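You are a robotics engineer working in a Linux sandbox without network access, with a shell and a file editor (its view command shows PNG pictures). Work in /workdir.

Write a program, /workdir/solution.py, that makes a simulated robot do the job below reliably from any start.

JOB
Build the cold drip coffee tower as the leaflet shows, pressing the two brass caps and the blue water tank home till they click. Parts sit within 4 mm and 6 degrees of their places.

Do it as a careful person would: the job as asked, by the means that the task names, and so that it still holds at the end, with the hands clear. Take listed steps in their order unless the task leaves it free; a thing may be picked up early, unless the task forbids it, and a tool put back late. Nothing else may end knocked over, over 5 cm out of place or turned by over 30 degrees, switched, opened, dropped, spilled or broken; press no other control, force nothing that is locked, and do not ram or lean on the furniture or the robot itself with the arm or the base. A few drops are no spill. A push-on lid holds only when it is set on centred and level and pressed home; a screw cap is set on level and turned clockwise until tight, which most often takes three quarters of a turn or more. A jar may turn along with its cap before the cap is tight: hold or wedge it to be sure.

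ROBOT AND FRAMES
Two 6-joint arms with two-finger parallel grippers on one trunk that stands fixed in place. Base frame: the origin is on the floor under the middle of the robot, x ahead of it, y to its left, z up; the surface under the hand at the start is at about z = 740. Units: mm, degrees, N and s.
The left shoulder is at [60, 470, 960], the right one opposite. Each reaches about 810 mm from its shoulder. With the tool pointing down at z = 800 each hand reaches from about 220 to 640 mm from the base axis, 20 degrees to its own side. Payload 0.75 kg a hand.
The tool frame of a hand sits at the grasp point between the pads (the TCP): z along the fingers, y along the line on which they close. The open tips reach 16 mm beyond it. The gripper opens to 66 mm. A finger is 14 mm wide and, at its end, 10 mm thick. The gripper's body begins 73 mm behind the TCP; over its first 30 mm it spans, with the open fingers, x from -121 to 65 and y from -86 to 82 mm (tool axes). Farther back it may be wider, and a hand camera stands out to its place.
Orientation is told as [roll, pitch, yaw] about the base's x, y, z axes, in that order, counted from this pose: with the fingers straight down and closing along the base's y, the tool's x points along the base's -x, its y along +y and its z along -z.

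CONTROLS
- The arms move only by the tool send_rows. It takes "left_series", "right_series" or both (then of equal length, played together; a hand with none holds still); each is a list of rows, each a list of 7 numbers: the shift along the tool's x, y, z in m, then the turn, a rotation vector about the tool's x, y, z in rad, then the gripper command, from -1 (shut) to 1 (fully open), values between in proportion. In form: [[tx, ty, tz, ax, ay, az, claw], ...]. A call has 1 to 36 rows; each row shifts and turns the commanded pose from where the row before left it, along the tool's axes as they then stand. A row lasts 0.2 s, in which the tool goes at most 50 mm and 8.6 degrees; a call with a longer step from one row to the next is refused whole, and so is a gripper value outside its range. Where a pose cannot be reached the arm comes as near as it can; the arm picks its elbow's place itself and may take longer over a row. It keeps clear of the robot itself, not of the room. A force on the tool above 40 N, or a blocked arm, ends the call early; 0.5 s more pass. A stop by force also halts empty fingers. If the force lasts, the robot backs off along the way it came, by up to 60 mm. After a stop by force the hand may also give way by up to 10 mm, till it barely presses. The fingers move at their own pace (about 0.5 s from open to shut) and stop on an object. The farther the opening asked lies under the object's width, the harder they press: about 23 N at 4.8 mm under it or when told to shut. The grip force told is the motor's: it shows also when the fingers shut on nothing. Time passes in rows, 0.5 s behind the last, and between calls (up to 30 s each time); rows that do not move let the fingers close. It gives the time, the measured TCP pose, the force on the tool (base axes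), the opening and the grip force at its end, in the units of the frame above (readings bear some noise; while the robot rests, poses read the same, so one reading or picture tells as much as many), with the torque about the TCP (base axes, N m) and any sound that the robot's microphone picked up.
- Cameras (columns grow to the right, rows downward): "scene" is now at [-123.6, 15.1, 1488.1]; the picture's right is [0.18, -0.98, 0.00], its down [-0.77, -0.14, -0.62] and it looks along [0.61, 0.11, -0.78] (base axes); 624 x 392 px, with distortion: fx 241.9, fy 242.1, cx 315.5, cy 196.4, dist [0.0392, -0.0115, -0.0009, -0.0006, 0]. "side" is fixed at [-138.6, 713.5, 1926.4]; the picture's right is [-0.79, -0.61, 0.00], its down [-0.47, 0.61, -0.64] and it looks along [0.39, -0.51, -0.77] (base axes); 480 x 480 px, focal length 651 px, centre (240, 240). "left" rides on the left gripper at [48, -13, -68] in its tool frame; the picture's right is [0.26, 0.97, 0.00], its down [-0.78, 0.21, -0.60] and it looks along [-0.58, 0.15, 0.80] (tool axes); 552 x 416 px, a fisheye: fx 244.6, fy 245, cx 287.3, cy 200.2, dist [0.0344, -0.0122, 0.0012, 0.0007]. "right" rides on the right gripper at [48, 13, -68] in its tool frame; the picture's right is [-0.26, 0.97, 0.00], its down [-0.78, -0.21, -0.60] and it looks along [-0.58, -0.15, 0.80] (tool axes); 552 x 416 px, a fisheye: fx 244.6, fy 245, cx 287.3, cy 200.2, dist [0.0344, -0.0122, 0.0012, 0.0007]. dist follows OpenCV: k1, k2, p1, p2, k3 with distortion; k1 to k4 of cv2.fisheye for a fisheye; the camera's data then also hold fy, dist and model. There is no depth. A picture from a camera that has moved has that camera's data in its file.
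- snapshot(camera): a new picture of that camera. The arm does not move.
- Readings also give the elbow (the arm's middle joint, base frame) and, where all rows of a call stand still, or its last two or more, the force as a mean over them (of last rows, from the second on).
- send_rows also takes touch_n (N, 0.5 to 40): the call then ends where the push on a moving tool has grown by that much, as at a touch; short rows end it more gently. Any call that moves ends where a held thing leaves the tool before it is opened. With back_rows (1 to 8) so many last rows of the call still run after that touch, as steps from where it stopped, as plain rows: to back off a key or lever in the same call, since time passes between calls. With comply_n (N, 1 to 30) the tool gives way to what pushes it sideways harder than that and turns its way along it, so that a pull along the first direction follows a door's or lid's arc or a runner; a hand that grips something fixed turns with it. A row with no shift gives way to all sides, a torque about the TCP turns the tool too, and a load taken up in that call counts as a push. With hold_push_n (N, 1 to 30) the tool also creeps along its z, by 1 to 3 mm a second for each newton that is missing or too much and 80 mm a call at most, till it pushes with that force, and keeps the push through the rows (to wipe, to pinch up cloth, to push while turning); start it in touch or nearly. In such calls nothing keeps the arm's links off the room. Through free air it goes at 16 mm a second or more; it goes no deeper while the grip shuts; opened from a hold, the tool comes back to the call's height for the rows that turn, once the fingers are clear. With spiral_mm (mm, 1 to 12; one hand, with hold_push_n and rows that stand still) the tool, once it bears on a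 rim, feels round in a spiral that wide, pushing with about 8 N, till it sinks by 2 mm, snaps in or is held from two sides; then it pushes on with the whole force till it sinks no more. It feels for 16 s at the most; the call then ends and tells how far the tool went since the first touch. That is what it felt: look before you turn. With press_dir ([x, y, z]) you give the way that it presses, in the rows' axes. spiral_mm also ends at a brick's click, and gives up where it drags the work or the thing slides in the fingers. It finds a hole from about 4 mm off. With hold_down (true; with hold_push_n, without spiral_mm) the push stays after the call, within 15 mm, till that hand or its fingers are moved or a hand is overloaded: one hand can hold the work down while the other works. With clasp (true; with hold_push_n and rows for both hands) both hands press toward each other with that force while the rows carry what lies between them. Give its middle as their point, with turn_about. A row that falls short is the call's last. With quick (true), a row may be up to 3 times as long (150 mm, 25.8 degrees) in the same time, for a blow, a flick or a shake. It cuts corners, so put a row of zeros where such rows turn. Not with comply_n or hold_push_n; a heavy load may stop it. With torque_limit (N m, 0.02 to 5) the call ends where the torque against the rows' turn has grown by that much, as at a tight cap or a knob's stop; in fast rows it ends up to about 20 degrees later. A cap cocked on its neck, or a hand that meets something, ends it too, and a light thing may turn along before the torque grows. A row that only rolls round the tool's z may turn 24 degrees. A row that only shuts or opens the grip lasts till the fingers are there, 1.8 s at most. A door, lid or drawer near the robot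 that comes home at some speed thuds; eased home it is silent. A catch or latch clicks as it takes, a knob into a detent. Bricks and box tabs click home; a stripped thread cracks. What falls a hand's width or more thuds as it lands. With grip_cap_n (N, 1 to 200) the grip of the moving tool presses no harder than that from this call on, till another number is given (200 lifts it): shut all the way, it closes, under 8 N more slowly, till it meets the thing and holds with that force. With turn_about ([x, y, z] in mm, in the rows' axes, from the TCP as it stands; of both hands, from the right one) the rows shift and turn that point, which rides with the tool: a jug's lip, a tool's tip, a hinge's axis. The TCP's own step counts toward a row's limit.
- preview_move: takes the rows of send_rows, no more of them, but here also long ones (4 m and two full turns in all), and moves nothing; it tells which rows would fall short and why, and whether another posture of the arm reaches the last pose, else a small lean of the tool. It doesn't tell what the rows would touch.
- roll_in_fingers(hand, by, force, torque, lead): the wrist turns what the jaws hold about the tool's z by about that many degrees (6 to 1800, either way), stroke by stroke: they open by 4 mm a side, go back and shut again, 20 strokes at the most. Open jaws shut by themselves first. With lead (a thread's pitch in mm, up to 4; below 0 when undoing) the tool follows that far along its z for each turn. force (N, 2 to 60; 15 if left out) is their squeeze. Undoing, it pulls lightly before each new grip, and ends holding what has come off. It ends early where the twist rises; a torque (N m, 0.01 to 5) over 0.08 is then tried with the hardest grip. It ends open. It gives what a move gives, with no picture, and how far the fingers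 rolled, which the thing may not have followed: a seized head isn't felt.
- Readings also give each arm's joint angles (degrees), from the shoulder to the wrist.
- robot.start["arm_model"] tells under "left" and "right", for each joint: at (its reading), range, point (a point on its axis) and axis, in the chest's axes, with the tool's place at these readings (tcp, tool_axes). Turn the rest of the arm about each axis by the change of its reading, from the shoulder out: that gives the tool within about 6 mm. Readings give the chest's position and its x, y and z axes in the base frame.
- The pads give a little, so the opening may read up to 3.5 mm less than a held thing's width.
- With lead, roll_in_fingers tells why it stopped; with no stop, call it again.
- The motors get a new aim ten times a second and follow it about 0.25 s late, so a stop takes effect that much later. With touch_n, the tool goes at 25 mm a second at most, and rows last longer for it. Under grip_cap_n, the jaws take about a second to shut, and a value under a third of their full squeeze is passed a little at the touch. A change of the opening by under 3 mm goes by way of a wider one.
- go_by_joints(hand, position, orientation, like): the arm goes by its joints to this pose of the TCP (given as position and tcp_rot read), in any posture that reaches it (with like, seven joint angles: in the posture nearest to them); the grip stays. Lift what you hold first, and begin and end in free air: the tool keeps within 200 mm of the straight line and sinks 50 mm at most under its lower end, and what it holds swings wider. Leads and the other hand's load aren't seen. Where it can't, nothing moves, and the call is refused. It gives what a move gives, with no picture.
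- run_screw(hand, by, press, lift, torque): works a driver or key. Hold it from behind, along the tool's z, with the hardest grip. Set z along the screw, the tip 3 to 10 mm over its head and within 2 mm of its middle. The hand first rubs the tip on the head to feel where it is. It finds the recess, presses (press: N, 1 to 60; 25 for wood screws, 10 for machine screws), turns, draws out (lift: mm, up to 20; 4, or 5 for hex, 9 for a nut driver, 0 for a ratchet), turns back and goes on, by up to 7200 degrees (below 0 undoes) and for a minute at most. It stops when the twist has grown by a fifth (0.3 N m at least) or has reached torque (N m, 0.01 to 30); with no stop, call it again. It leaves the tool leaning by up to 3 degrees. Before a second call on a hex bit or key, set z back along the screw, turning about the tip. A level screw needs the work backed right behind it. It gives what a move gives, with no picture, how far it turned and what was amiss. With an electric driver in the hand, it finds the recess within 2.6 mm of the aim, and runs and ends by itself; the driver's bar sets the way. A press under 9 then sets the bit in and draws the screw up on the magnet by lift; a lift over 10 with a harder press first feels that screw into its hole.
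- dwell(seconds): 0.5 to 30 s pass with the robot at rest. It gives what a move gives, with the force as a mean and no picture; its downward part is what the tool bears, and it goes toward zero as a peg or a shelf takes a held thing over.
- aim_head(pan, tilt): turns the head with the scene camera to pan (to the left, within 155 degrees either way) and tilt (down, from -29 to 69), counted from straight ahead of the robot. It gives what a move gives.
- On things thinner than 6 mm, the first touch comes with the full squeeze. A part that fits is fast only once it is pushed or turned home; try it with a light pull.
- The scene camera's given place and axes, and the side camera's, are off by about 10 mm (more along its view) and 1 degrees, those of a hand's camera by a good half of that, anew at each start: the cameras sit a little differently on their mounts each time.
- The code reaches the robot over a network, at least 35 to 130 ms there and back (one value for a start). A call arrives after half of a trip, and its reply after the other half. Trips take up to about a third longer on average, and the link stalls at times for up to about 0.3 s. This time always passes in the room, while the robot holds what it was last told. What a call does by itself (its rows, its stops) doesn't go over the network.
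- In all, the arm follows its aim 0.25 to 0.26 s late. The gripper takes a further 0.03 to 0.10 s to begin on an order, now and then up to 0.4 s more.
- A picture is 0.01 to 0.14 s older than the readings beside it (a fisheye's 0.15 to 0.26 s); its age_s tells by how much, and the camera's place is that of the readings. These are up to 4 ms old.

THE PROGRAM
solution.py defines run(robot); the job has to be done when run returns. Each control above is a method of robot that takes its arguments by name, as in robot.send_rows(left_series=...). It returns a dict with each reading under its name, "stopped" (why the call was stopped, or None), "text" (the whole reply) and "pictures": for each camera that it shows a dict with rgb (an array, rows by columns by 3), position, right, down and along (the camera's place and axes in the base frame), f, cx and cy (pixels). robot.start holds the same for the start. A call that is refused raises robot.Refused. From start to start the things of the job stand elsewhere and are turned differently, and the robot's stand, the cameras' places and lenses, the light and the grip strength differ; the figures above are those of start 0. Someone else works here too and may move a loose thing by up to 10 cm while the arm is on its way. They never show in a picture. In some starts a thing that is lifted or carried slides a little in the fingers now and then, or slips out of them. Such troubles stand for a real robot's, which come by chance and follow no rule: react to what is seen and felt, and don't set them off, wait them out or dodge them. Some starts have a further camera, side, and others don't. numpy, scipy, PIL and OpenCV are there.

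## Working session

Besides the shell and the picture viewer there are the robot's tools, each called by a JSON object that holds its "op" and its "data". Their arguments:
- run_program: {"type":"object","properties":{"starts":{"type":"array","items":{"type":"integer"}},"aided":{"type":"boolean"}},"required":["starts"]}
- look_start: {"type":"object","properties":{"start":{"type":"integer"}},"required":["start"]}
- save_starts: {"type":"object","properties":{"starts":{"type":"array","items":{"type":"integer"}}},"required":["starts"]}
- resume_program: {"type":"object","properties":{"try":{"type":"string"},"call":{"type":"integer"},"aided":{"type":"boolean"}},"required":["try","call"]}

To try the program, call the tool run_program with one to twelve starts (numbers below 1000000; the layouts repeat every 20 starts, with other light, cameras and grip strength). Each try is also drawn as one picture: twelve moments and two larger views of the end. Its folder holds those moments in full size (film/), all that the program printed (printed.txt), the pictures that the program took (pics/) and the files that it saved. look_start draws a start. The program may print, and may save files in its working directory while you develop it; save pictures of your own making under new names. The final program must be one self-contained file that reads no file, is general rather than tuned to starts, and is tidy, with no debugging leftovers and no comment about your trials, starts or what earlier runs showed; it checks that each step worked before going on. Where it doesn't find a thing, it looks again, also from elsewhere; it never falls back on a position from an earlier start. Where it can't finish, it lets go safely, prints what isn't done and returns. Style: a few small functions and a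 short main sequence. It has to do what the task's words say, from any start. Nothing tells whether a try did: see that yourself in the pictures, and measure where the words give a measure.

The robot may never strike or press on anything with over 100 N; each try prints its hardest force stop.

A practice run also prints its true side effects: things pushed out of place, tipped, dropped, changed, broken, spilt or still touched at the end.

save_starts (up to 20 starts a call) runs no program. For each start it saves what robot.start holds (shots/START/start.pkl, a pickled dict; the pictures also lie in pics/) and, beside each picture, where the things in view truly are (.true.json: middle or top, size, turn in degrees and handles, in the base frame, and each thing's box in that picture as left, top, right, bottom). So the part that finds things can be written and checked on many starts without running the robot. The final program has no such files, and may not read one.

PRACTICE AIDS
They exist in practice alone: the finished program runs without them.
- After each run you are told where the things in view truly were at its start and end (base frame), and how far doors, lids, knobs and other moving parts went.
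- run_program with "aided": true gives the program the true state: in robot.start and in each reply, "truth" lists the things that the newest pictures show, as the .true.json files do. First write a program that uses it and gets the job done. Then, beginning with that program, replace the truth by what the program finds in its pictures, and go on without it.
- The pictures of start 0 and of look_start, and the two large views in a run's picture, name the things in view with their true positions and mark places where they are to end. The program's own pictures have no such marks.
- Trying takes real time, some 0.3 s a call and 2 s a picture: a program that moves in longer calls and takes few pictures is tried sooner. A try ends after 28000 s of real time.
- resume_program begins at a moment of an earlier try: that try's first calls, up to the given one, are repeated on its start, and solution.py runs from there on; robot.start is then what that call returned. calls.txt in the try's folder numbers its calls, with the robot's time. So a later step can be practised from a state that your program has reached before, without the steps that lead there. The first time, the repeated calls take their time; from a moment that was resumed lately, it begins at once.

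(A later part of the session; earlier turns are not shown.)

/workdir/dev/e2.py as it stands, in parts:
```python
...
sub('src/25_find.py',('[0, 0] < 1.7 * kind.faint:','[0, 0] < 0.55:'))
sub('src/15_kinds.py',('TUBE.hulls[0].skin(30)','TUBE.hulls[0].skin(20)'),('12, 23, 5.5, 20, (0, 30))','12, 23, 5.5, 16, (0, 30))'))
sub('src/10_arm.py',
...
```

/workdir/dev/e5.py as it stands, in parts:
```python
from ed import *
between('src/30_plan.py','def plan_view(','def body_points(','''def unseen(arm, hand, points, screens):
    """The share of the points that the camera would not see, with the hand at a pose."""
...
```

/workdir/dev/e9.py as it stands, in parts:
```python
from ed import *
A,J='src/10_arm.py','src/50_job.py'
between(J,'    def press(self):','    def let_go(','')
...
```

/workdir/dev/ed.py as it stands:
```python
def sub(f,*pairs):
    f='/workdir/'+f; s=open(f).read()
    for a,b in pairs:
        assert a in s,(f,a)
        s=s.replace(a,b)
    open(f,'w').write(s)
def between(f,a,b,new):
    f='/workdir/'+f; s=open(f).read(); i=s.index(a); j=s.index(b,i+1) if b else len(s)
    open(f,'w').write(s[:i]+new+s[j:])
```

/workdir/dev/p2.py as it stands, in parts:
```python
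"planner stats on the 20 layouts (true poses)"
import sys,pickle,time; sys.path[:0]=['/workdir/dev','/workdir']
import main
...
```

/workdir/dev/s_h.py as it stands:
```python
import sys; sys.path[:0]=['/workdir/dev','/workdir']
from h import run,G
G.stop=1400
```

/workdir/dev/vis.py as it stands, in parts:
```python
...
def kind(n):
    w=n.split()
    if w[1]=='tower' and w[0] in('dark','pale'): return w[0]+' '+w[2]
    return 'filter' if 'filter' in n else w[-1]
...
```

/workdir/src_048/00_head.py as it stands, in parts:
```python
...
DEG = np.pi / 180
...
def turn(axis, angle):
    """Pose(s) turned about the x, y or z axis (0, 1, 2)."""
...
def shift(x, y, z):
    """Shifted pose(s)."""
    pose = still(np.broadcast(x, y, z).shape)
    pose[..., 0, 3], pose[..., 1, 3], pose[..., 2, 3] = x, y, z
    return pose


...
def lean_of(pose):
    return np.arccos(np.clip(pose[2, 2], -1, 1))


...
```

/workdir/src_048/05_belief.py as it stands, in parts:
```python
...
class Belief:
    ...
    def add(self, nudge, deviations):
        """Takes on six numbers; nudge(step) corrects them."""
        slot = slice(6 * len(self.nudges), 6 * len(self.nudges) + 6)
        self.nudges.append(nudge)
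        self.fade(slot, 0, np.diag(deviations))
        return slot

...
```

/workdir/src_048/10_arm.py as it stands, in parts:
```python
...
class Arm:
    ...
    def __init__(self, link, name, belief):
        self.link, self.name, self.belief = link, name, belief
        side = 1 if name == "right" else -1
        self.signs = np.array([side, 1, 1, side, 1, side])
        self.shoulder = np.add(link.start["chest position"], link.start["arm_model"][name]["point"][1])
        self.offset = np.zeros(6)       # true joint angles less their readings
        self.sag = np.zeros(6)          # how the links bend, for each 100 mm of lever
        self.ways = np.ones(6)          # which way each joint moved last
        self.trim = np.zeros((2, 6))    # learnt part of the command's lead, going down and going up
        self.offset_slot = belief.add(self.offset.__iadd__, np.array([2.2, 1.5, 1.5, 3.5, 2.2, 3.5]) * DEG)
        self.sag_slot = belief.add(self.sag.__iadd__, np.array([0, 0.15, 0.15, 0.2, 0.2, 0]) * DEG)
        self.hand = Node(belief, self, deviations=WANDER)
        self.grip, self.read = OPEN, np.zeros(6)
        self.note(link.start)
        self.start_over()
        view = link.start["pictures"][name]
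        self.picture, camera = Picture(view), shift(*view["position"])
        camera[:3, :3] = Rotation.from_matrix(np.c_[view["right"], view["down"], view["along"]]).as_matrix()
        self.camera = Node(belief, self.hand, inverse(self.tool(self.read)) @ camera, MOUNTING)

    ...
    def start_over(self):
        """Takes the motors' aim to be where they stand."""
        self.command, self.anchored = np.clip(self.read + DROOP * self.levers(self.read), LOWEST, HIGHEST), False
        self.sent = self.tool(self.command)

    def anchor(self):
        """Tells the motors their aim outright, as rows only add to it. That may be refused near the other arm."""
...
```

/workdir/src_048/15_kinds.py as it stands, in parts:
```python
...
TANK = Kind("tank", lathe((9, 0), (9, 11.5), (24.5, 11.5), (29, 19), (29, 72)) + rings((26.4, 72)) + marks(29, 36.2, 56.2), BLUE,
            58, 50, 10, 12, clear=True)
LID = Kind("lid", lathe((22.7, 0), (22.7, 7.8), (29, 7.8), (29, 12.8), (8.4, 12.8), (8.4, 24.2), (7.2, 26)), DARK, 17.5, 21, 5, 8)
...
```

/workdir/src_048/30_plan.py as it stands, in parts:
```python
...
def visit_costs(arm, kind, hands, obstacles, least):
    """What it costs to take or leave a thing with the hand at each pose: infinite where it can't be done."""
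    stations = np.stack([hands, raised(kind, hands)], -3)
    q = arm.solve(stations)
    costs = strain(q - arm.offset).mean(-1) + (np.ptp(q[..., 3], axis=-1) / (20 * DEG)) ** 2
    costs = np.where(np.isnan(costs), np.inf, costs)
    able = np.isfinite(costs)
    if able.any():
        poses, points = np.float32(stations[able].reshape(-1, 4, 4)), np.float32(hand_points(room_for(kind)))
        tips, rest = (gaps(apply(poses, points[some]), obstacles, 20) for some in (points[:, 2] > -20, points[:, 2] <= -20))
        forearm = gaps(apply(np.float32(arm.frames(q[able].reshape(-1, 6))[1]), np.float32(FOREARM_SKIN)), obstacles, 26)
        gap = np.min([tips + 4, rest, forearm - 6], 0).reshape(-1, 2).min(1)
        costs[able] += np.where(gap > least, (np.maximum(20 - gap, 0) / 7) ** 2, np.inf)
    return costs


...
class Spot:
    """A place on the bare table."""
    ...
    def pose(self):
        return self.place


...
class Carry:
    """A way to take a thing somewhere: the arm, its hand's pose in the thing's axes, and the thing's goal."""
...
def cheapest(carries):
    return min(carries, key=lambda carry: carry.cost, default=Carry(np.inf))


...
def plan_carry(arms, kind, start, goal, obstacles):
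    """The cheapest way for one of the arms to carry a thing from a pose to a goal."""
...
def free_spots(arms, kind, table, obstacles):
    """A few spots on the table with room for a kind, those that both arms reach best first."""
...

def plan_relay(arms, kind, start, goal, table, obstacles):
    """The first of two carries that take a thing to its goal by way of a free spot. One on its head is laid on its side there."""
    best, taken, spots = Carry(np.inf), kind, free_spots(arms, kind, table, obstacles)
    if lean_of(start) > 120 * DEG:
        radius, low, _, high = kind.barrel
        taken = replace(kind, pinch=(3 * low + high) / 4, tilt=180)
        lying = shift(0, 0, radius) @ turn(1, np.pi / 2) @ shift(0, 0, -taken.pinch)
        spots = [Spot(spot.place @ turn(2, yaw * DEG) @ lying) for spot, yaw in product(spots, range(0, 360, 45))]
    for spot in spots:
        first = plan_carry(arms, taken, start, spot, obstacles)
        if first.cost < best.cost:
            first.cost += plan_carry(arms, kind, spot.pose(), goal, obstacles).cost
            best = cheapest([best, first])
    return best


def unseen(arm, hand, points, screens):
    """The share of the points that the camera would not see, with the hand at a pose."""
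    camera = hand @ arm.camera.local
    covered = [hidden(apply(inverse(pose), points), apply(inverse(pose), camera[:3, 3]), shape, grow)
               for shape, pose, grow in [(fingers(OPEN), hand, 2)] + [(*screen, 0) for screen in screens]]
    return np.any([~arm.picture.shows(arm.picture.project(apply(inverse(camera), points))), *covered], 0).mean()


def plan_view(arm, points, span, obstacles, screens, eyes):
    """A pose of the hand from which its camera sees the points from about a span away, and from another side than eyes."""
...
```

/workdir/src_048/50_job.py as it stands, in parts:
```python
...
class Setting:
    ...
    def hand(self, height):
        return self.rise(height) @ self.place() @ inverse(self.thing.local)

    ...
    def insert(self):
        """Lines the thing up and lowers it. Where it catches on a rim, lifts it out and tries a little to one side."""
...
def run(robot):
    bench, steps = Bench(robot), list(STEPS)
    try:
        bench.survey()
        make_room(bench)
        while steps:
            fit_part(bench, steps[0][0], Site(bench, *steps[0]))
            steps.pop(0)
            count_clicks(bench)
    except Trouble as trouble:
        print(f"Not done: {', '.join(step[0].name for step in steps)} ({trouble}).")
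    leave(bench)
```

```bash
cd /workdir; cat src/05_belief.py src/25_find.py
```

```text
# ---------------------------------------------------------------- what is known, and how well

class Belief:
    """A Kalman filter over the errors of all poses and of the arms' calibration, six numbers for each."""

    def __init__(self, room=44):
        self.nudges, self.cov = [], np.zeros((6 * room, 6 * room))

    def add(self, nudge, deviations):
        """Takes on six numbers; nudge(step) corrects them."""
        slot = slice(6 * len(self.nudges), 6 * len(self.nudges) + 6)
        self.nudges.append(nudge)
        self.fade(slot, 0, np.diag(deviations))
        return slot

    def fade(self, slot, keep, doubt):
        """Keeps a share of what is known of these numbers, and adds fresh doubt (a covariance's root)."""
        self.cov[slot] *= keep
        self.cov[:, slot] *= keep
        self.cov[slot, slot] += doubt @ doubt.T

    def fuse(self, slopes, information, pull):
        """Takes in a measurement of slopes @ errors, in information form."""
        cross = self.cov @ slopes.T
        gain = cross @ inverse(np.eye(6) + information @ slopes @ cross)
        self.cov -= gain @ information @ cross.T
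        self.cov = (self.cov + self.cov.T) / 2
        for nudge, step in zip(self.nudges, (gain @ pull).reshape(-1, 6)):
            nudge(step)


class Node:
    """An uncertain pose, told from its parent's (or from the base frame)."""

    def __init__(self, belief, parent=None, local=np.eye(4), deviations=np.zeros(6)):
        self.belief, self.parent, self.local = belief, parent, local
        self.slot = belief.add(self.nudge, deviations)

    def nudge(self, step):
        self.local = self.local @ twist(step)

    def pose(self):
        return self.parent.pose() @ self.local if self.parent else self.local

    def slopes(self):
        """This pose's twist, in the base frame, for each of the belief's numbers."""
        slopes = self.parent.slopes() if self.parent else np.zeros((6, len(self.belief.cov)))
        slopes[:, self.slot] += adjoint(self.pose())
        return slopes

    def put(self, parent, pose):
        """Starts afresh at a pose in the base frame, riding on parent."""
        self.parent, self.local = parent, inverse(parent.pose()) @ pose if parent else pose
        self.belief.fade(self.slot, 0, np.zeros((6, 6)))

    def loosen(self, deviations, about=None):
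        """Adds doubt, told in the axes of a pose (if none: in level axes at the thing's own place)."""
        pose = self.pose()
        about = shift(*pose[:3, 3]) if about is None else about
        self.belief.fade(self.slot, 1, adjoint(inverse(pose) @ about) * deviations)
# ---------------------------------------------------------------- finding things

SPOTS = np.float32(np.stack(np.meshgrid(np.arange(200, 800, 4), np.arange(-640, 600, 4), TABLE, indexing="ij"), -1)[:, :, 0])


class View:
    """A picture from a known place: its colours told against the table's, and which pixels are not yet spoken for."""

    def __init__(self, picture, camera, screens):
        self.picture, self.back = picture, inverse(camera)
        self.free = np.uint8(picture.shows(np.tensordot([1j, 1], np.indices(picture.rgb.shape[:2]), 1)))
        for shape, pose in screens:
            self.cover(shape, pose)
        red, green, blue = cv2.split(np.log(cv2.GaussianBlur(np.float32(picture.rgb), (0, 0), 0.7) + 6))
        tints = np.dstack([red - green, blue - green, green])
        pixels, free = self.project(SPOTS)
        seen = pick(tints, pixels)[free] if free.any() else tints.reshape(-1, 3)
        tints -= np.median(seen[np.argsort(norm((seen - np.median(seen, 0)) * [5, 5, 1], axis=1))[:len(seen) // 2 + 1]], 0)
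        self.tints = [np.float16(tint) for tint in cv2.split(tints)]
        self.busy = np.float32(np.maximum(norm(picture.grain(), axis=-1) / 127, np.clip(norm(tints * [8, 8, 2], axis=-1) - 0.5, 0, 0.5)))

    def cover(self, shape, pose):
        for hull in shape.hulls:
            points = apply(self.back @ pose, hull.skin(20))
            points = points[points[:, 2] > 0.2 * norm(points, axis=1)]
            if len(points):
                outline = cv2.convexHull(np.int32(pairs(self.picture.project(points)).round()))
                cv2.fillConvexPoly(self.free, outline, 0)
                cv2.polylines(self.free, [outline], True, 0, 4)

    def project(self, points):
        """Pixels for points in the base frame, and whether they are free and near enough to tell."""
        points = apply(np.float32(self.back), points)
        pixels = self.picture.project(points)
        return pixels, (pick(self.free, pixels) > 0) & (norm(points, axis=-1) < 480)


def hue(kind, view):
    """For each pixel, from 0 to 1: whether its tints are the kind's."""
    return 1 / (1 + sum(((np.float32(tint) - usual) / leeway) ** 2 for tint, usual, leeway in zip(view.tints, *kind.tint)) / 6) ** 2


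def from_above(views, images, height):
    """The mean of what some images, one for each view, show at every spot."""
    total, count = 0, 0.3
    for view, image in zip(views, images):
        pixels, free = view.project(SPOTS + np.float32(UP * height))
        total, count = total + free * pick(image, pixels), count + free
    return np.float32(total / count)


def table_top(views):
    """The least and the greatest x and y of the table."""
    bare = from_above(views, [np.uint8(cv2.blur(view.busy, (9, 9)) < 0.12) for view in views], 0) > 0.5
    bare = SPOTS[cv2.morphologyEx(np.uint8(bare), cv2.MORPH_OPEN, np.ones((13, 13))) > 0][:, :2]
    return bare.min(0) - 8, bare.max(0) + 8


def within(table, places, margin=0):
    return ((places[..., :2] > table[0] + margin) & (places[..., :2] < table[1] - margin)).all(-1)


def chances(kind, views):
    """For each spot, how much the views show of the kind's colour there, and how little of bare table."""
    height = max(kind.lifts) + 8
    colour = from_above(views, [view.hue for view in views], height)
    clutter = from_above(views, [cv2.blur(view.busy * view.free, (17, 17)) for view in views], height)
    return cv2.blur(colour, (5, 5)) * clutter ** 2 + 1e-12


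@cache
def sketches(kind):
    """Points inside a kind; and points on its outline, with their directions, from every side in steps of 15 degrees."""
    inside = np.vstack([hull.middle + 0.8 * (hull.skin(kind.size / 8) - hull.middle) for hull in kind.shape.hulls])
    outlines = np.zeros((24, 12, 2, 48, 3), np.float32)
    for i, j in np.ndindex(24, 12):
        eye = kind.middle + (200 + kind.size) * (turn(2, i * 15 * DEG) @ turn(1, (j + 0.5) * 15 * DEG))[:3, 2]
        lines = np.array(kind.shape.outline(eye, kind.size / 30))
        behind = hidden(lines[0], eye, kind.shape, -0.2)
        lines = lines[:, behind == behind.all()]
        outlines[i, j] = lines[:, np.linspace(0, lines.shape[1] - 1, 48).astype(int)]
    return np.float32(inside[RANDOM.choice(len(inside), 24)]), outlines


def likeness(kind, poses, views, blur):
    """How well the views bear out a kind at each pose: by its edges, and by its colour."""
    inside, outlines = sketches(kind)
    total, weight = np.zeros((2, len(poses))), np.full((2, len(poses)), 0.3)
    for view in views:
        picture, local = view.picture, np.float32(view.back @ poses)
        middles = apply(local, kind.middle)
        near = np.flatnonzero((norm(middles, axis=1) < 450 + kind.size / 2) & (middles[:, 2] > 0.4 * norm(middles, axis=1)))
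        if not len(near):
            continue
        local, trust = local[near], np.minimum((200 + kind.size / 2) / norm(middles[near], axis=1), 1) ** 2
        x, y, z = -np.einsum("nji,nj->in", local[:, :3, :3], middles[near])
        lines = outlines[np.int32(np.arctan2(y, x) / DEG / 15 + 24.5) % 24, np.int32(np.arctan2(np.hypot(x, y), z) / DEG / 15.001)]
        edge, normals = picture.lines(apply(local, lines[:, 0]), apply(local * np.float32([1, 1, 1, 0]), lines[:, 1]))
        face = picture.project(apply(local, inside))
        for k, (pixels, values) in enumerate([(edge, picture.support(edge, normals, blur)), (face, pick(view.hue, face))]):
            free = pick(view.free, pixels)
            total[k, near] += trust * (values * free).mean(1)
            weight[k, near] += trust * free.mean(1)
    return total / weight


def rest_tilts(kind):
    """The tilts at which a round kind can lie once it has toppled."""
    hull = ConvexHull(kind.corners[:, ::2])
    wide = norm(np.diff(hull.points[hull.simplices], axis=1)[:, 0], axis=1) > 7
    tilts = np.unique(np.abs(np.arctan2(hull.equations[wide, 0], -hull.equations[wide, 1])).round(2))
    return tilts[tilts > 0]


def laid(kind, guesses):
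    """Poses for rows of: x and y of the middle, height of the lowest point above the table, turn and tilt."""
    x, y, lift, yaw, tilt = guesses.T
    poses = turn(2, yaw) @ turn(1, tilt) @ shift(*-kind.middle)
    return shift(x, y, TABLE + lift - (poses[:, 2, :3] @ kind.corners.T + poses[:, 2, 3:]).min(1)) @ poses


def sift(kind, tilts, views, table, obstacles, count):
    """Tries a kind at many likely spots on the table, clear of the obstacles, and refines the best."""
    def merit(guesses, blur):
        poses = laid(kind, guesses)
        edges, colour = likeness(kind, poses, views, blur)
        overlap = np.maximum(-gaps(apply(poses, sketches(kind)[0]), obstacles) - blur, 0)
        return (1 + 0.4 * blur) * edges + 0.7 * np.tanh(2.5 * colour) - 0.2 * overlap + within(table, guesses)

    def best_around(places, scatter, blur):
        guesses = np.c_[places[:, :2] + RANDOM.normal(0, scatter, (count, 2)), RANDOM.choice(kind.lifts, count),
                        RANDOM.uniform(0, 2 * np.pi, count), RANDOM.choice(tilts, count)]
        guesses = guesses[np.argsort(-merit(guesses, blur + kind.size // 80))]
        cells = np.c_[guesses[:, :2] // 25, guesses[:, 4], guesses[:, 3] // 0.8 * (any(tilts) or not kind.round)]
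        return guesses[np.sort(np.unique(cells, axis=0, return_index=True)[1])]

    odds = np.float64(chances(kind, views)[within(table, SPOTS)])
    guesses = best_around(RANDOM.choice(SPOTS[within(table, SPOTS)], count, p=odds / odds.sum()), 2, 3)
    places = guesses[np.sort(np.unique(guesses[:, :2] // 25, axis=0, return_index=True)[1])]
    guesses = np.vstack([places[:15], best_around(places[(RANDOM.geometric(0.15, count) - 1) % len(places)], 7, 2)])
    for share, stride, blur in ((100, 4, 2), (60, 3, 2), (36, 2.5, 1), (24, 2, 1), (16, 1.5, 1), (10, 1, 0), (5, 0.5, 0)):
        guesses, angle = guesses[:share * count // 8000], min(2 / kind.size, 0.05)
        steps = RANDOM.normal(size=(len(guesses), 600 // share + 25, 5)) * [1, 1, 0, angle, angle * any(tilts)]
        steps[:, 0] = 0
        trials = guesses[:, None] + steps * stride * (1 + kind.size / 300)
        merits = merit(trials.reshape(-1, 5), blur).reshape(len(guesses), -1)
        guesses = trials[np.arange(len(guesses)), merits.argmax(1)][np.argsort(-merits.max(1))]
    return laid(kind, guesses[:1])[0]


def filling(kind, pose, views):
    """How many more pixels within the kind's outline have its colour than not."""
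    total = 0
    for view in views:
        free = view.free.copy()
        view.cover(kind.shape, pose)
        total, view.free = total + ((free - view.free) * (view.hue - 0.25)).sum(), free
    return total


def right_end_up(kind, pose, views):
    """A thing on its side looks much the same end for end: picks the way round that its colour fills better."""
    _, low, _, high = kind.barrel
    return max(pose, pose @ shift(0, 0, low + high) @ turn(1, np.pi), key=lambda pose: filling(kind, pose, views))


def find(kind, views, table, obstacles):
    """The likeliest pose of a kind, and how well the views bear it out. It takes more to believe that it has toppled."""
    for view in views:
        view.hue = hue(kind, view)
    poses = [sift(kind, [0.0], views, table, obstacles, 3000 if kind.round else 8000)]
    if kind.round and likeness(kind, poses[0][None], views, 0)[0, 0] < 0.55:
        poses.append(sift(kind, rest_tilts(kind), views, table, obstacles, 8000))
    edges, colour = likeness(kind, np.array(poses), views, 0)
    scores = edges * np.tanh(4 * colour) * [np.interp(lean_of(pose) / DEG, [0, 10, 30, 110, 140], [1, 0.5, 0.93, 0.93, 0.8]) for pose in poses]
    pose = poses[scores.argmax()]
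    return right_end_up(kind, pose, views) if abs(pose[2, 2]) < 0.25 else pose, scores.max()
```

```bash
cd /workdir; for f in runs/0{2,3,4}*_start*/detail.txt; do grep -m1 -E "PRINT .*not where it was" $f | sed "s|^|$(echo $f | cut -d/ -f2) |"; done | cut -c1-110; echo; grep -h "MOVED base" runs/*/detail.txt | head
```

```text
020_start205 * c261 PRINT beaker: it is not where it was
023_start220 * c360 PRINT filter: it is not where it was
023_start231 * c43 PRINT dish: it is not where it was
028_start243 * c216 PRINT funnel: it is not where it was
028_start247 * c296 PRINT dish: it is not where it was
028_start249 * c825 PRINT tank: it is not where it was
037_start267 * c43 PRINT beaker: it is not where it was
040_start278 * c205 PRINT filter: it is not where it was
040_start289 * c61 PRINT beaker: it is not where it was
042_start303 * c43 PRINT beaker: it is not where it was
042_start308 * c50 PRINT beaker: it is not where it was
042_start313 * c580 PRINT cap: it is not where it was
042_start315 * c480 PRINT nozzle: it is not where it was
042_start316 * c51 PRINT beaker: it is not where it was
046_start322 * c191 PRINT funnel: it is not where it was
046_start338 * c188 PRINT funnel: it is not where it was
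047_start346 * c239 PRINT filter: it is not where it was
047_start347 * c314 PRINT filter: it is not where it was
047_start352 * c607 PRINT nozzle: it is not where it was
047_start357 * c285 PRINT funnel: it is not where it was
```

```bash
cd /workdir/dev; export OPENBLAS_NUM_THREADS=1; cat > /tmp/e1.py <<'EOF'
import sys; sys.path.insert(0,'/workdir/dev')
from ed import *
import os; os.chdir('/workdir')
sub('src/15_kinds.py',("58, 50, 10, 12, clear=True)","58, 50, 10, 12, 88, clear=True)"))
between('src/30_plan.py','def plan_relay(','def unseen(','''def plan_relay(arms, kind, start, goal, table, obstacles):
    """The first of two carries that take a thing to its goal by way of a free spot.

    The thing is stood there. One that has toppled and can't be stood up at once is laid on its side there.
    """
    def by_way_of(spots, taken):
        best = Carry(np.inf)
        for spot in spots:
            first = plan_carry(arms, taken, start, spot, obstacles)
            if first.cost < best.cost:
                first.cost += plan_carry(arms, kind, spot.pose(), goal, obstacles).cost
                best = cheapest([best, first])
        return best

    spots = free_spots(arms, kind, table, obstacles)
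    standing = by_way_of(spots if lean_of(start) < 120 * DEG else [], kind)
    if standing.arm or not kind.round or lean_of(start) < 20 * DEG:
        return standing
    radius, low, _, high = kind.barrel
    anyhow = replace(kind, pinch=(3 * low + high) / 4, tilt=180)
    lying = shift(0, 0, radius) @ turn(1, np.pi / 2) @ shift(0, 0, -anyhow.pinch)
    return by_way_of([Spot(spot.place @ turn(2, yaw * DEG) @ lying) for spot, yaw in product(spots, range(0, 360, 45))], anyhow)


''')
EOF
cat ed.py; python3 /tmp/e1.py; sed -n '/^def plan_relay/,/^def unseen/p' ../src/30_plan.py; cat p2.py
```

```text
def sub(f,*pairs):
    f='/workdir/'+f; s=open(f).read()
    for a,b in pairs:
        assert a in s,(f,a)
        s=s.replace(a,b)
    open(f,'w').write(s)
def between(f,a,b,new):
    f='/workdir/'+f; s=open(f).read(); i=s.index(a); j=s.index(b,i+1) if b else len(s)
    open(f,'w').write(s[:i]+new+s[j:])
def plan_relay(arms, kind, start, goal, table, obstacles):
    """The first of two carries that take a thing to its goal by way of a free spot.

    The thing is stood there. One that has toppled and can't be stood up at once is laid on its side there.
    """
    def by_way_of(spots, taken):
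        best = Carry(np.inf)
        for spot in spots:
            first = plan_carry(arms, taken, start, spot, obstacles)
            if first.cost < best.cost:
                first.cost += plan_carry(arms, kind, spot.pose(), goal, obstacles).cost
                best = cheapest([best, first])
        return best

    spots = free_spots(arms, kind, table, obstacles)
    standing = by_way_of(spots if lean_of(start) < 120 * DEG else [], kind)
    if standing.arm or not kind.round or lean_of(start) < 20 * DEG:
        return standing
    radius, low, _, high = kind.barrel
    anyhow = replace(kind, pinch=(3 * low + high) / 4, tilt=180)
    lying = shift(0, 0, radius) @ turn(1, np.pi / 2) @ shift(0, 0, -anyhow.pinch)
    return by_way_of([Spot(spot.place @ turn(2, yaw * DEG) @ lying) for spot, yaw in product(spots, range(0, 360, 45))], anyhow)


def unseen(arm, hand, points, screens):
"planner stats on the 20 layouts (true poses)"
import sys,pickle,time; sys.path[:0]=['/workdir/dev','/workdir']
import main
from main import *
from tr import truth
from h import kname,KINDS
class Fake:
    def __init__(s,st): s.start=st
def bench_of(s):
    b=Bench(Fake(pickle.load(open(f'/workdir/shots/{s}/start.pkl','rb')))); b.table=(np.array([260,-620]),np.array([804,516]))
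    for t in truth(s):
        k=KINDS.get(kname(t['name']))
        if not k: continue
        P=shift(*t['centre'])@turn(2,t['yaw']*DEG)@turn(1,t['tilt']*DEG)@shift(0,0,-k.height/2); th=Thing(b.belief,k); th.put(None,P); b.things.append(th)
        if k is BASE: b.base=th; th.placed=True; th.put(None,shift(*P[:2,3],TABLE)@turn(2,yaw_of(P)))
    return b
def bring(b,things,plan):
    th,c=min(((t,plan(t)) for t in things),key=lambda p:p[1].cost); relay=isinstance(c.goal,Spot); k=th.kind.name
    if not c.arm: out.append(f'{k}:FAIL{th.pose()[:2,3].round()}'); th.placed=True; return th
    if relay or c.cost>11: out.append(f"{k[0]}{k[-3:]}:{'R'*relay}{c.cost:.0f}")
    th.put(None,c.goal.pose()); th.placed=not relay; return th
main.bring=bring; import h; h.checkpoint=lambda *a:0; h.log=lambda *a:0
for s in map(int,sys.argv[1:]):
    b=bench_of(s); out=[]; t0=time.time(); make_room(b); out.append('|')
    for st in STEPS:
        if any(t.kind is st[0] and not t.placed for t in b.things):
            S=Site(b,*st); S.pose=lambda:b.base.pose()@shift(st[3],0,st[1]); main.fit_part(b,st[0],S)
        else: out.append(st[0].name+':unseen')
    print(s,' '.join(out),round(time.time()-t0),flush=True)
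```

```bash
cd /workdir/dev; export OPENBLAS_NUM_THREADS=1; cat > /tmp/e2.py <<'EOF'
import sys; sys.path.insert(0,'/workdir/dev')
from ed import *
sub('src/10_arm.py',("""        self.offset_slot = belief.add(self.offset""","""        self.balks = []                 # the hand's poses where moves were cut short
        self.offset_slot = belief.add(self.offset"""),
("""                self.start_over()
                self.anchor()
                raise""","""                self.balks.append(self.hand.pose())
                self.start_over()
                self.anchor()
                raise"""))
sub('src/30_plan.py',("""    costs = np.where(np.isnan(costs), np.inf, costs)
""","""    for balk in arm.balks:
        costs += 8 * np.exp(-(((hands - balk) * [2, 2, 2, 0.01]) ** 2).sum((-2, -1)))
    costs = np.where(np.isnan(costs), np.inf, costs)
"""))
sub('src/50_job.py',("""    except Trouble as trouble:
        print(f"Not done""","""    except (Trouble, ArithmeticError, ValueError) as trouble:
        print(f"Not done"""))
EOF
python3 /tmp/e2.py; cd ..; python3 build.py; awk 'length>135{print FILENAME": "FNR": "length}' src/*.py; cd dev; timeout 500 python3 p2.py 0 4 6 18
```

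```text
src/10_arm.py: 127: 141
src/15_kinds.py: 97: 145
src/20_picture.py: 16: 137
src/20_picture.py: 38: 148
src/25_find.py: 20: 137
src/25_find.py: 175: 143
src/30_plan.py: 14: 138
src/30_plan.py: 123: 136
src/30_plan.py: 170: 153
src/40_bench.py: 60: 136
src/50_job.py: 242: 136
src/50_job.py: 393: 140
src/50_job.py: 407: 136
0 | 2
4 dish:R8 | dost:R10 post:R10 7
6 | 4
18 | 3
```

```bash
cd /workdir/dev; export OPENBLAS_NUM_THREADS=1; cat > /tmp/e3.py <<'EOF'
import sys; sys.path.insert(0,'/workdir/dev')
from ed import *
sub('src/10_arm.py',("""                self.balks.append(self.hand.pose())
""","""                self.balks += [] if reply["stopped"] else [self.hand.pose()]
"""),("# the hand's poses where moves were cut short","# the hand's poses where it has fallen short"))
EOF
python3 /tmp/e3.py; cd ..; python3 build.py; cp dev/s_h.py solution.py
```

```text
(no output)
```

{"op": "run_program", "data": {"starts": [384,404,400,406,418,424,420,426], "aided": true}}

```text
start 384: the program ran to its end; ended at 1194 s after 693 calls; force stops 0; side effects: none; picture: runs/049_start384/film.png
truly, at the start (base frame, mm): coffee tower base middle [452.0, -145.0, 759.0], turned -23.0 degrees; dark tower post middle [622.0, 316.0, 811.0], turned -92.0 degrees; pale tower post middle [619.0, 200.0, 802.0], turned -92.0 degrees; dark tower post middle [621.0, 258.0, 811.0], turned -92.0 degrees; pale tower post middle [617.0, 142.0, 802.0], turned -92.0 degrees; dark tower shelf middle [498.0, -365.0, 758.0], turned -97.0 degrees; pale tower shelf middle [588.0, -376.0, 758.0], turned -97.0 degrees; small glass beaker middle [355.0, 316.0, 775.0], turned -78.0 degrees; amber coffee funnel middle [440.0, 261.0, 770.0], turned -170.0 degrees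; steel filter disc middle [483.0, 65.0, 754.0], turned 10.0 degrees; white drip dish middle [634.0, -44.0, 748.0], turned 25.0 degrees; brass drip nozzle middle [305.0, -307.0, 757.0], turned -115.0 degrees; wooden tank lid middle [421.0, 159.0, 753.0], turned -180.0 degrees; brass post cap middle [307.0, -373.0, 750.0], turned 45.0 degrees; brass post cap middle [333.0, -13.0, 750.0], turned -130.0 degrees; blue water tank middle [284.0, -468.0, 768.0], turned 107.0 degrees
truly, at the end (base frame, mm): coffee tower base middle [452.0, -145.0, 759.0], turned -23.0 degrees; dark tower post middle [386.0, -117.0, 819.0], turned -118.0 degrees; pale tower post middle [386.0, -117.0, 911.0], turned -111.0 degrees; dark tower post middle [518.0, -173.0, 819.0], turned -131.0 degrees; pale tower post middle [519.0, -173.0, 911.0], turned -155.0 degrees; dark tower shelf middle [452.0, -144.0, 856.0], turned 157.0 degrees; pale tower shelf middle [452.0, -145.0, 945.0], turned 157.0 degrees; small glass beaker middle [452.0, -146.0, 795.0], turned 150.0 degrees; amber coffee funnel middle [453.0, -144.0, 873.0], turned 47.0 degrees; steel filter disc middle [453.0, -143.0, 880.0], turned 4.0 degrees; white drip dish middle [454.0, -144.0, 904.0], turned 32.0 degrees; brass drip nozzle middle [452.0, -145.0, 948.0], turned -79.0 degrees; wooden tank lid middle [453.0, -146.0, 1033.0], turned 167.0 degrees; brass post cap middle [519.0, -173.0, 960.0], turned 119.0 degrees; brass post cap middle [386.0, -117.0, 960.0], turned -144.0 degrees; blue water tank middle [452.0, -145.0, 991.0], turned 56.0 degrees

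start 404: the program ran to its end; ended at 1773 s after 964 calls; force stops 0; side effects: none; picture: runs/049_start404/film.png
truly, at the start (base frame, mm): coffee tower base middle [452.0, -145.0, 759.0], turned -23.0 degrees; dark tower post middle [622.0, 316.0, 811.0], turned -92.0 degrees; pale tower post middle [619.0, 200.0, 802.0], turned -92.0 degrees; dark tower post middle [621.0, 258.0, 811.0], turned -92.0 degrees; pale tower post middle [617.0, 142.0, 802.0], turned -92.0 degrees; dark tower shelf middle [498.0, -365.0, 758.0], turned -97.0 degrees; pale tower shelf middle [588.0, -376.0, 758.0], turned -97.0 degrees; small glass beaker middle [355.0, 316.0, 775.0], turned -78.0 degrees; amber coffee funnel middle [440.0, 261.0, 770.0], turned -170.0 degrees; steel filter disc middle [483.0, 65.0, 754.0], turned 10.0 degrees; white drip dish middle [634.0, -44.0, 748.0], turned 25.0 degrees; brass drip nozzle middle [305.0, -307.0, 757.0], turned -115.0 degrees; wooden tank lid middle [421.0, 159.0, 753.0], turned -180.0 degrees; brass post cap middle [307.0, -373.0, 750.0], turned 45.0 degrees; brass post cap middle [333.0, -13.0, 750.0], turned -130.0 degrees; blue water tank middle [284.0, -468.0, 768.0], turned 107.0 degrees
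truly, at the end (base frame, mm): coffee tower base middle [452.0, -145.0, 759.0], turned -23.0 degrees; dark tower post middle [386.0, -116.0, 819.0], turned -117.0 degrees; pale tower post middle [386.0, -116.0, 911.0], turned -112.0 degrees; dark tower post middle [518.0, -173.0, 819.0], turned -120.0 degrees; pale tower post middle [519.0, -173.0, 911.0], turned -150.0 degrees; dark tower shelf middle [453.0, -145.0, 856.0], turned 157.0 degrees; pale tower shelf middle [452.0, -145.0, 945.0], turned 157.0 degrees; small glass beaker middle [453.0, -145.0, 795.0], turned -114.0 degrees; amber coffee funnel middle [454.0, -145.0, 873.0], turned 46.0 degrees; steel filter disc middle [452.0, -145.0, 880.0], turned 0.0 degrees; white drip dish middle [454.0, -145.0, 904.0], turned 37.0 degrees; brass drip nozzle middle [452.0, -145.0, 948.0], turned -85.0 degrees; wooden tank lid middle [451.0, -144.0, 1033.0], turned -2.0 degrees; brass post cap middle [519.0, -173.0, 960.0], turned 126.0 degrees; brass post cap middle [386.0, -116.0, 960.0], turned -141.0 degrees; blue water tank middle [452.0, -145.0, 991.0], turned 56.0 degrees

start 400: the program ran to its end; ended at 1066 s after 590 calls; force stops 0; side effects: none; picture: runs/049_start400/film.png
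truly, at the start (base frame, mm): coffee tower base middle [426.0, -60.0, 759.0], turned -90.0 degrees; dark tower post middle [630.0, 231.0, 811.0], turned -80.0 degrees; pale tower post middle [650.0, 117.0, 802.0], turned -80.0 degrees; dark tower post middle [640.0, 174.0, 811.0], turned -80.0 degrees; pale tower post middle [660.0, 60.0, 802.0], turned -80.0 degrees; dark tower shelf middle [504.0, -349.0, 758.0], turned -90.0 degrees; pale tower shelf middle [594.0, -349.0, 758.0], turned -90.0 degrees; small glass beaker middle [313.0, -185.0, 775.0], turned 157.0 degrees; amber coffee funnel middle [355.0, 420.0, 770.0], turned -51.0 degrees; steel filter disc middle [348.0, 276.0, 754.0], turned -102.0 degrees; white drip dish middle [535.0, 8.0, 748.0], turned 24.0 degrees; brass drip nozzle middle [358.0, -313.0, 753.0], turned 148.0 degrees; wooden tank lid middle [553.0, 127.0, 753.0], turned -175.0 degrees; brass post cap middle [310.0, -64.0, 750.0], turned -24.0 degrees; brass post cap middle [596.0, -111.0, 750.0], turned 174.0 degrees; blue water tank middle [272.0, -365.0, 768.0], turned -112.0 degrees
truly, at the end (base frame, mm): coffee tower base middle [426.0, -60.0, 759.0], turned -90.0 degrees; dark tower post middle [426.0, 12.0, 819.0], turned -90.0 degrees; pale tower post middle [426.0, 12.0, 911.0], turned -97.0 degrees; dark tower post middle [426.0, -132.0, 819.0], turned -126.0 degrees; pale tower post middle [426.0, -132.0, 911.0], turned -98.0 degrees; dark tower shelf middle [426.0, -60.0, 856.0], turned -90.0 degrees; pale tower shelf middle [426.0, -59.0, 945.0], turned -90.0 degrees; small glass beaker middle [426.0, -61.0, 795.0], turned 154.0 degrees; amber coffee funnel middle [426.0, -60.0, 873.0], turned 170.0 degrees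; steel filter disc middle [428.0, -59.0, 880.0], turned 148.0 degrees; white drip dish middle [427.0, -59.0, 904.0], turned 48.0 degrees; brass drip nozzle middle [426.0, -59.0, 948.0], turned 34.0 degrees; wooden tank lid middle [424.0, -59.0, 1033.0], turned 140.0 degrees; brass post cap middle [426.0, 12.0, 960.0], turned -11.0 degrees; brass post cap middle [426.0, -132.0, 960.0], turned 176.0 degrees; blue water tank middle [425.0, -59.0, 991.0], turned 48.0 degrees

start 406: the program ran to its end; ended at 1232 s after 662 calls; force stops 0; side effects: none; picture: runs/049_start406/film.png
truly, at the start (base frame, mm): coffee tower base middle [428.0, -21.0, 759.0], turned -85.0 degrees; dark tower post middle [483.0, 314.0, 811.0], turned -89.0 degrees; pale tower post middle [485.0, 198.0, 802.0], turned -89.0 degrees; dark tower post middle [484.0, 256.0, 811.0], turned -89.0 degrees; pale tower post middle [486.0, 140.0, 802.0], turned -89.0 degrees; dark tower shelf middle [489.0, -366.0, 758.0], turned -96.0 degrees; pale tower shelf middle [578.0, -375.0, 758.0], turned -96.0 degrees; small glass beaker middle [579.0, 43.0, 775.0], turned 31.0 degrees; amber coffee funnel middle [386.0, 157.0, 770.0], turned 57.0 degrees; steel filter disc middle [335.0, 409.0, 754.0], turned 61.0 degrees; white drip dish middle [636.0, 233.0, 748.0], turned 168.0 degrees; brass drip nozzle middle [304.0, -86.0, 757.0], turned 102.0 degrees; wooden tank lid middle [467.0, 443.0, 753.0], turned -12.0 degrees; brass post cap middle [323.0, 79.0, 750.0], turned -162.0 degrees; brass post cap middle [401.0, -430.0, 750.0], turned -22.0 degrees; blue water tank middle [285.0, -369.0, 768.0], turned -33.0 degrees
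truly, at the end (base frame, mm): coffee tower base middle [428.0, -21.0, 759.0], turned -85.0 degrees; dark tower post middle [422.0, 51.0, 819.0], turned -83.0 degrees; pale tower post middle [422.0, 51.0, 911.0], turned -88.0 degrees; dark tower post middle [434.0, -93.0, 819.0], turned -80.0 degrees; pale tower post middle [434.0, -92.0, 911.0], turned -43.0 degrees; dark tower shelf middle [429.0, -21.0, 856.0], turned -85.0 degrees; pale tower shelf middle [428.0, -21.0, 945.0], turned -85.0 degrees; small glass beaker middle [429.0, -22.0, 795.0], turned 22.0 degrees; amber coffee funnel middle [429.0, -22.0, 873.0], turned 52.0 degrees; steel filter disc middle [430.0, -22.0, 880.0], turned -71.0 degrees; white drip dish middle [429.0, -21.0, 904.0], turned 141.0 degrees; brass drip nozzle middle [429.0, -21.0, 948.0], turned 93.0 degrees; wooden tank lid middle [430.0, -20.0, 1033.0], turned -155.0 degrees; brass post cap middle [422.0, 51.0, 960.0], turned -135.0 degrees; brass post cap middle [434.0, -92.0, 960.0], turned 15.0 degrees; blue water tank middle [429.0, -21.0, 991.0], turned 136.0 degrees

start 418: the program ran to its end; ended at 1175 s after 622 calls; force stops 0; side effects: none; picture: runs/049_start418/film.png
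truly, at the start (base frame, mm): coffee tower base middle [446.0, -71.0, 759.0], turned 14.0 degrees; dark tower post middle [642.0, 202.0, 811.0], turned -94.0 degrees; pale tower post middle [633.0, 87.0, 802.0], turned -94.0 degrees; dark tower post middle [638.0, 144.0, 811.0], turned -94.0 degrees; pale tower post middle [629.0, 29.0, 802.0], turned -94.0 degrees; dark tower shelf middle [490.0, -394.0, 758.0], turned -87.0 degrees; pale tower shelf middle [580.0, -390.0, 758.0], turned -87.0 degrees; small glass beaker middle [422.0, 350.0, 775.0], turned -96.0 degrees; amber coffee funnel middle [410.0, 77.0, 770.0], turned -83.0 degrees; steel filter disc middle [347.0, 299.0, 754.0], turned -8.0 degrees; white drip dish middle [653.0, 299.0, 748.0], turned -124.0 degrees; brass drip nozzle middle [411.0, -528.0, 757.0], turned 18.0 degrees; wooden tank lid middle [550.0, 86.0, 753.0], turned 95.0 degrees; brass post cap middle [284.0, -371.0, 750.0], turned 105.0 degrees; brass post cap middle [322.0, -276.0, 750.0], turned -6.0 degrees; blue water tank middle [326.0, -364.0, 773.0], turned 94.0 degrees
truly, at the end (base frame, mm): coffee tower base middle [446.0, -71.0, 759.0], turned 14.0 degrees; dark tower post middle [516.0, -53.0, 819.0], turned -139.0 degrees; pale tower post middle [516.0, -53.0, 911.0], turned -99.0 degrees; dark tower post middle [376.0, -88.0, 819.0], turned -83.0 degrees; pale tower post middle [377.0, -88.0, 911.0], turned -81.0 degrees; dark tower shelf middle [446.0, -71.0, 856.0], turned -166.0 degrees; pale tower shelf middle [446.0, -70.0, 945.0], turned -166.0 degrees; small glass beaker middle [446.0, -72.0, 795.0], turned 156.0 degrees; amber coffee funnel middle [447.0, -71.0, 873.0], turned -98.0 degrees; steel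 filter disc middle [446.0, -71.0, 880.0], turned -124.0 degrees; white drip dish middle [446.0, -71.0, 904.0], turned -162.0 degrees; brass drip nozzle middle [447.0, -70.0, 948.0], turned 157.0 degrees; wooden tank lid middle [447.0, -71.0, 1033.0], turned 38.0 degrees; brass post cap middle [377.0, -88.0, 960.0], turned 130.0 degrees; brass post cap middle [516.0, -53.0, 960.0], turned 94.0 degrees; blue water tank middle [447.0, -70.0, 991.0], turned -31.0 degrees

start 424: the program ran to its end; ended at 1176 s after 680 calls; force stops 0; side effects: none; picture: runs/049_start424/film.png
truly, at the start (base frame, mm): coffee tower base middle [452.0, -145.0, 759.0], turned -23.0 degrees; dark tower post middle [622.0, 316.0, 811.0], turned -92.0 degrees; pale tower post middle [619.0, 200.0, 802.0], turned -92.0 degrees; dark tower post middle [621.0, 258.0, 811.0], turned -92.0 degrees; pale tower post middle [617.0, 142.0, 802.0], turned -92.0 degrees; dark tower shelf middle [498.0, -365.0, 758.0], turned -97.0 degrees; pale tower shelf middle [588.0, -376.0, 758.0], turned -97.0 degrees; small glass beaker middle [355.0, 316.0, 775.0], turned -78.0 degrees; amber coffee funnel middle [440.0, 261.0, 770.0], turned -170.0 degrees; steel filter disc middle [483.0, 65.0, 754.0], turned 10.0 degrees; white drip dish middle [634.0, -44.0, 748.0], turned 25.0 degrees; brass drip nozzle middle [305.0, -307.0, 757.0], turned -115.0 degrees; wooden tank lid middle [421.0, 159.0, 753.0], turned -180.0 degrees; brass post cap middle [307.0, -373.0, 750.0], turned 45.0 degrees; brass post cap middle [333.0, -13.0, 750.0], turned -130.0 degrees; blue water tank middle [284.0, -468.0, 768.0], turned 107.0 degrees
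truly, at the end (base frame, mm): coffee tower base middle [452.0, -145.0, 759.0], turned -23.0 degrees; dark tower post middle [518.0, -173.0, 819.0], turned -125.0 degrees; pale tower post middle [518.0, -173.0, 911.0], turned -128.0 degrees; dark tower post middle [386.0, -117.0, 819.0], turned -114.0 degrees; pale tower post middle [386.0, -117.0, 911.0], turned -122.0 degrees; dark tower shelf middle [452.0, -144.0, 856.0], turned 157.0 degrees; pale tower shelf middle [452.0, -145.0, 945.0], turned 157.0 degrees; small glass beaker middle [453.0, -146.0, 795.0], turned 159.0 degrees; amber coffee funnel middle [452.0, -145.0, 873.0], turned 48.0 degrees; steel filter disc middle [453.0, -146.0, 880.0], turned -4.0 degrees; white drip dish middle [453.0, -145.0, 904.0], turned 62.0 degrees; brass drip nozzle middle [452.0, -145.0, 948.0], turned -91.0 degrees; wooden tank lid middle [453.0, -145.0, 1033.0], turned 165.0 degrees; brass post cap middle [386.0, -117.0, 960.0], turned 88.0 degrees; brass post cap middle [518.0, -173.0, 960.0], turned -173.0 degrees; blue water tank middle [452.0, -145.0, 991.0], turned 56.0 degrees

start 420: the program ran to its end; ended at 1166 s after 672 calls; force stops 0; side effects: none; picture: runs/049_start420/film.png
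truly, at the start (base frame, mm): coffee tower base middle [426.0, -60.0, 759.0], turned -90.0 degrees; dark tower post middle [630.0, 231.0, 811.0], turned -80.0 degrees; pale tower post middle [650.0, 117.0, 802.0], turned -80.0 degrees; dark tower post middle [640.0, 174.0, 811.0], turned -80.0 degrees; pale tower post middle [660.0, 60.0, 802.0], turned -80.0 degrees; dark tower shelf middle [504.0, -349.0, 758.0], turned -90.0 degrees; pale tower shelf middle [594.0, -349.0, 758.0], turned -90.0 degrees; small glass beaker middle [313.0, -185.0, 775.0], turned 157.0 degrees; amber coffee funnel middle [355.0, 420.0, 770.0], turned -51.0 degrees; steel filter disc middle [348.0, 276.0, 754.0], turned -102.0 degrees; white drip dish middle [535.0, 8.0, 748.0], turned 24.0 degrees; brass drip nozzle middle [358.0, -313.0, 753.0], turned 148.0 degrees; wooden tank lid middle [553.0, 127.0, 753.0], turned -175.0 degrees; brass post cap middle [310.0, -64.0, 750.0], turned -24.0 degrees; brass post cap middle [596.0, -111.0, 750.0], turned 174.0 degrees; blue water tank middle [272.0, -365.0, 768.0], turned -112.0 degrees
truly, at the end (base frame, mm): coffee tower base middle [426.0, -60.0, 759.0], turned -90.0 degrees; dark tower post middle [426.0, 12.0, 819.0], turned -89.0 degrees; pale tower post middle [426.0, 12.0, 911.0], turned -103.0 degrees; dark tower post middle [426.0, -132.0, 819.0], turned -128.0 degrees; pale tower post middle [426.0, -132.0, 911.0], turned -99.0 degrees; dark tower shelf middle [426.0, -61.0, 856.0], turned -90.0 degrees; pale tower shelf middle [427.0, -59.0, 945.0], turned -90.0 degrees; small glass beaker middle [426.0, -59.0, 795.0], turned 157.0 degrees; amber coffee funnel middle [425.0, -61.0, 873.0], turned 179.0 degrees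; steel filter disc middle [426.0, -61.0, 880.0], turned 154.0 degrees; white drip dish middle [425.0, -62.0, 904.0], turned 57.0 degrees; brass drip nozzle middle [427.0, -59.0, 948.0], turned 79.0 degrees; wooden tank lid middle [427.0, -60.0, 1033.0], turned 139.0 degrees; brass post cap middle [426.0, 12.0, 960.0], turned 0.0 degrees; brass post cap middle [426.0, -132.0, 960.0], turned 170.0 degrees; blue water tank middle [427.0, -59.0, 991.0], turned 48.0 degrees

start 426: the program ran to its end; ended at 1057 s after 606 calls; force stops 0; side effects: none; picture: runs/049_start426/film.png
truly, at the start (base frame, mm): coffee tower base middle [428.0, -21.0, 759.0], turned -85.0 degrees; dark tower post middle [483.0, 314.0, 811.0], turned -89.0 degrees; pale tower post middle [485.0, 198.0, 802.0], turned -89.0 degrees; dark tower post middle [484.0, 256.0, 811.0], turned -89.0 degrees; pale tower post middle [486.0, 140.0, 802.0], turned -89.0 degrees; dark tower shelf middle [489.0, -367.0, 758.0], turned -96.0 degrees; pale tower shelf middle [578.0, -375.0, 758.0], turned -96.0 degrees; small glass beaker middle [579.0, 43.0, 775.0], turned 31.0 degrees; amber coffee funnel middle [386.0, 157.0, 770.0], turned 57.0 degrees; steel filter disc middle [335.0, 409.0, 754.0], turned 61.0 degrees; white drip dish middle [636.0, 233.0, 748.0], turned 168.0 degrees; brass drip nozzle middle [304.0, -86.0, 757.0], turned 102.0 degrees; wooden tank lid middle [468.0, 443.0, 753.0], turned -12.0 degrees; brass post cap middle [323.0, 79.0, 750.0], turned -162.0 degrees; brass post cap middle [401.0, -430.0, 750.0], turned -22.0 degrees; blue water tank middle [284.0, -369.0, 768.0], turned -33.0 degrees
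truly, at the end (base frame, mm): coffee tower base middle [428.0, -21.0, 759.0], turned -85.0 degrees; dark tower post middle [422.0, 51.0, 819.0], turned -87.0 degrees; pale tower post middle [422.0, 51.0, 911.0], turned -83.0 degrees; dark tower post middle [434.0, -93.0, 819.0], turned -80.0 degrees; pale tower post middle [434.0, -93.0, 911.0], turned -39.0 degrees; dark tower shelf middle [429.0, -22.0, 856.0], turned -85.0 degrees; pale tower shelf middle [428.0, -21.0, 945.0], turned -86.0 degrees; small glass beaker middle [429.0, -21.0, 795.0], turned 19.0 degrees; amber coffee funnel middle [428.0, -22.0, 873.0], turned 50.0 degrees; steel filter disc middle [427.0, -23.0, 880.0], turned -64.0 degrees; white drip dish middle [428.0, -23.0, 904.0], turned 134.0 degrees; brass drip nozzle middle [428.0, -22.0, 948.0], turned 92.0 degrees; wooden tank lid middle [428.0, -22.0, 1033.0], turned -152.0 degrees; brass post cap middle [422.0, 51.0, 960.0], turned -138.0 degrees; brass post cap middle [434.0, -93.0, 960.0], turned 15.0 degrees; blue water tank middle [428.0, -22.0, 991.0], turned 127.0 degrees
```

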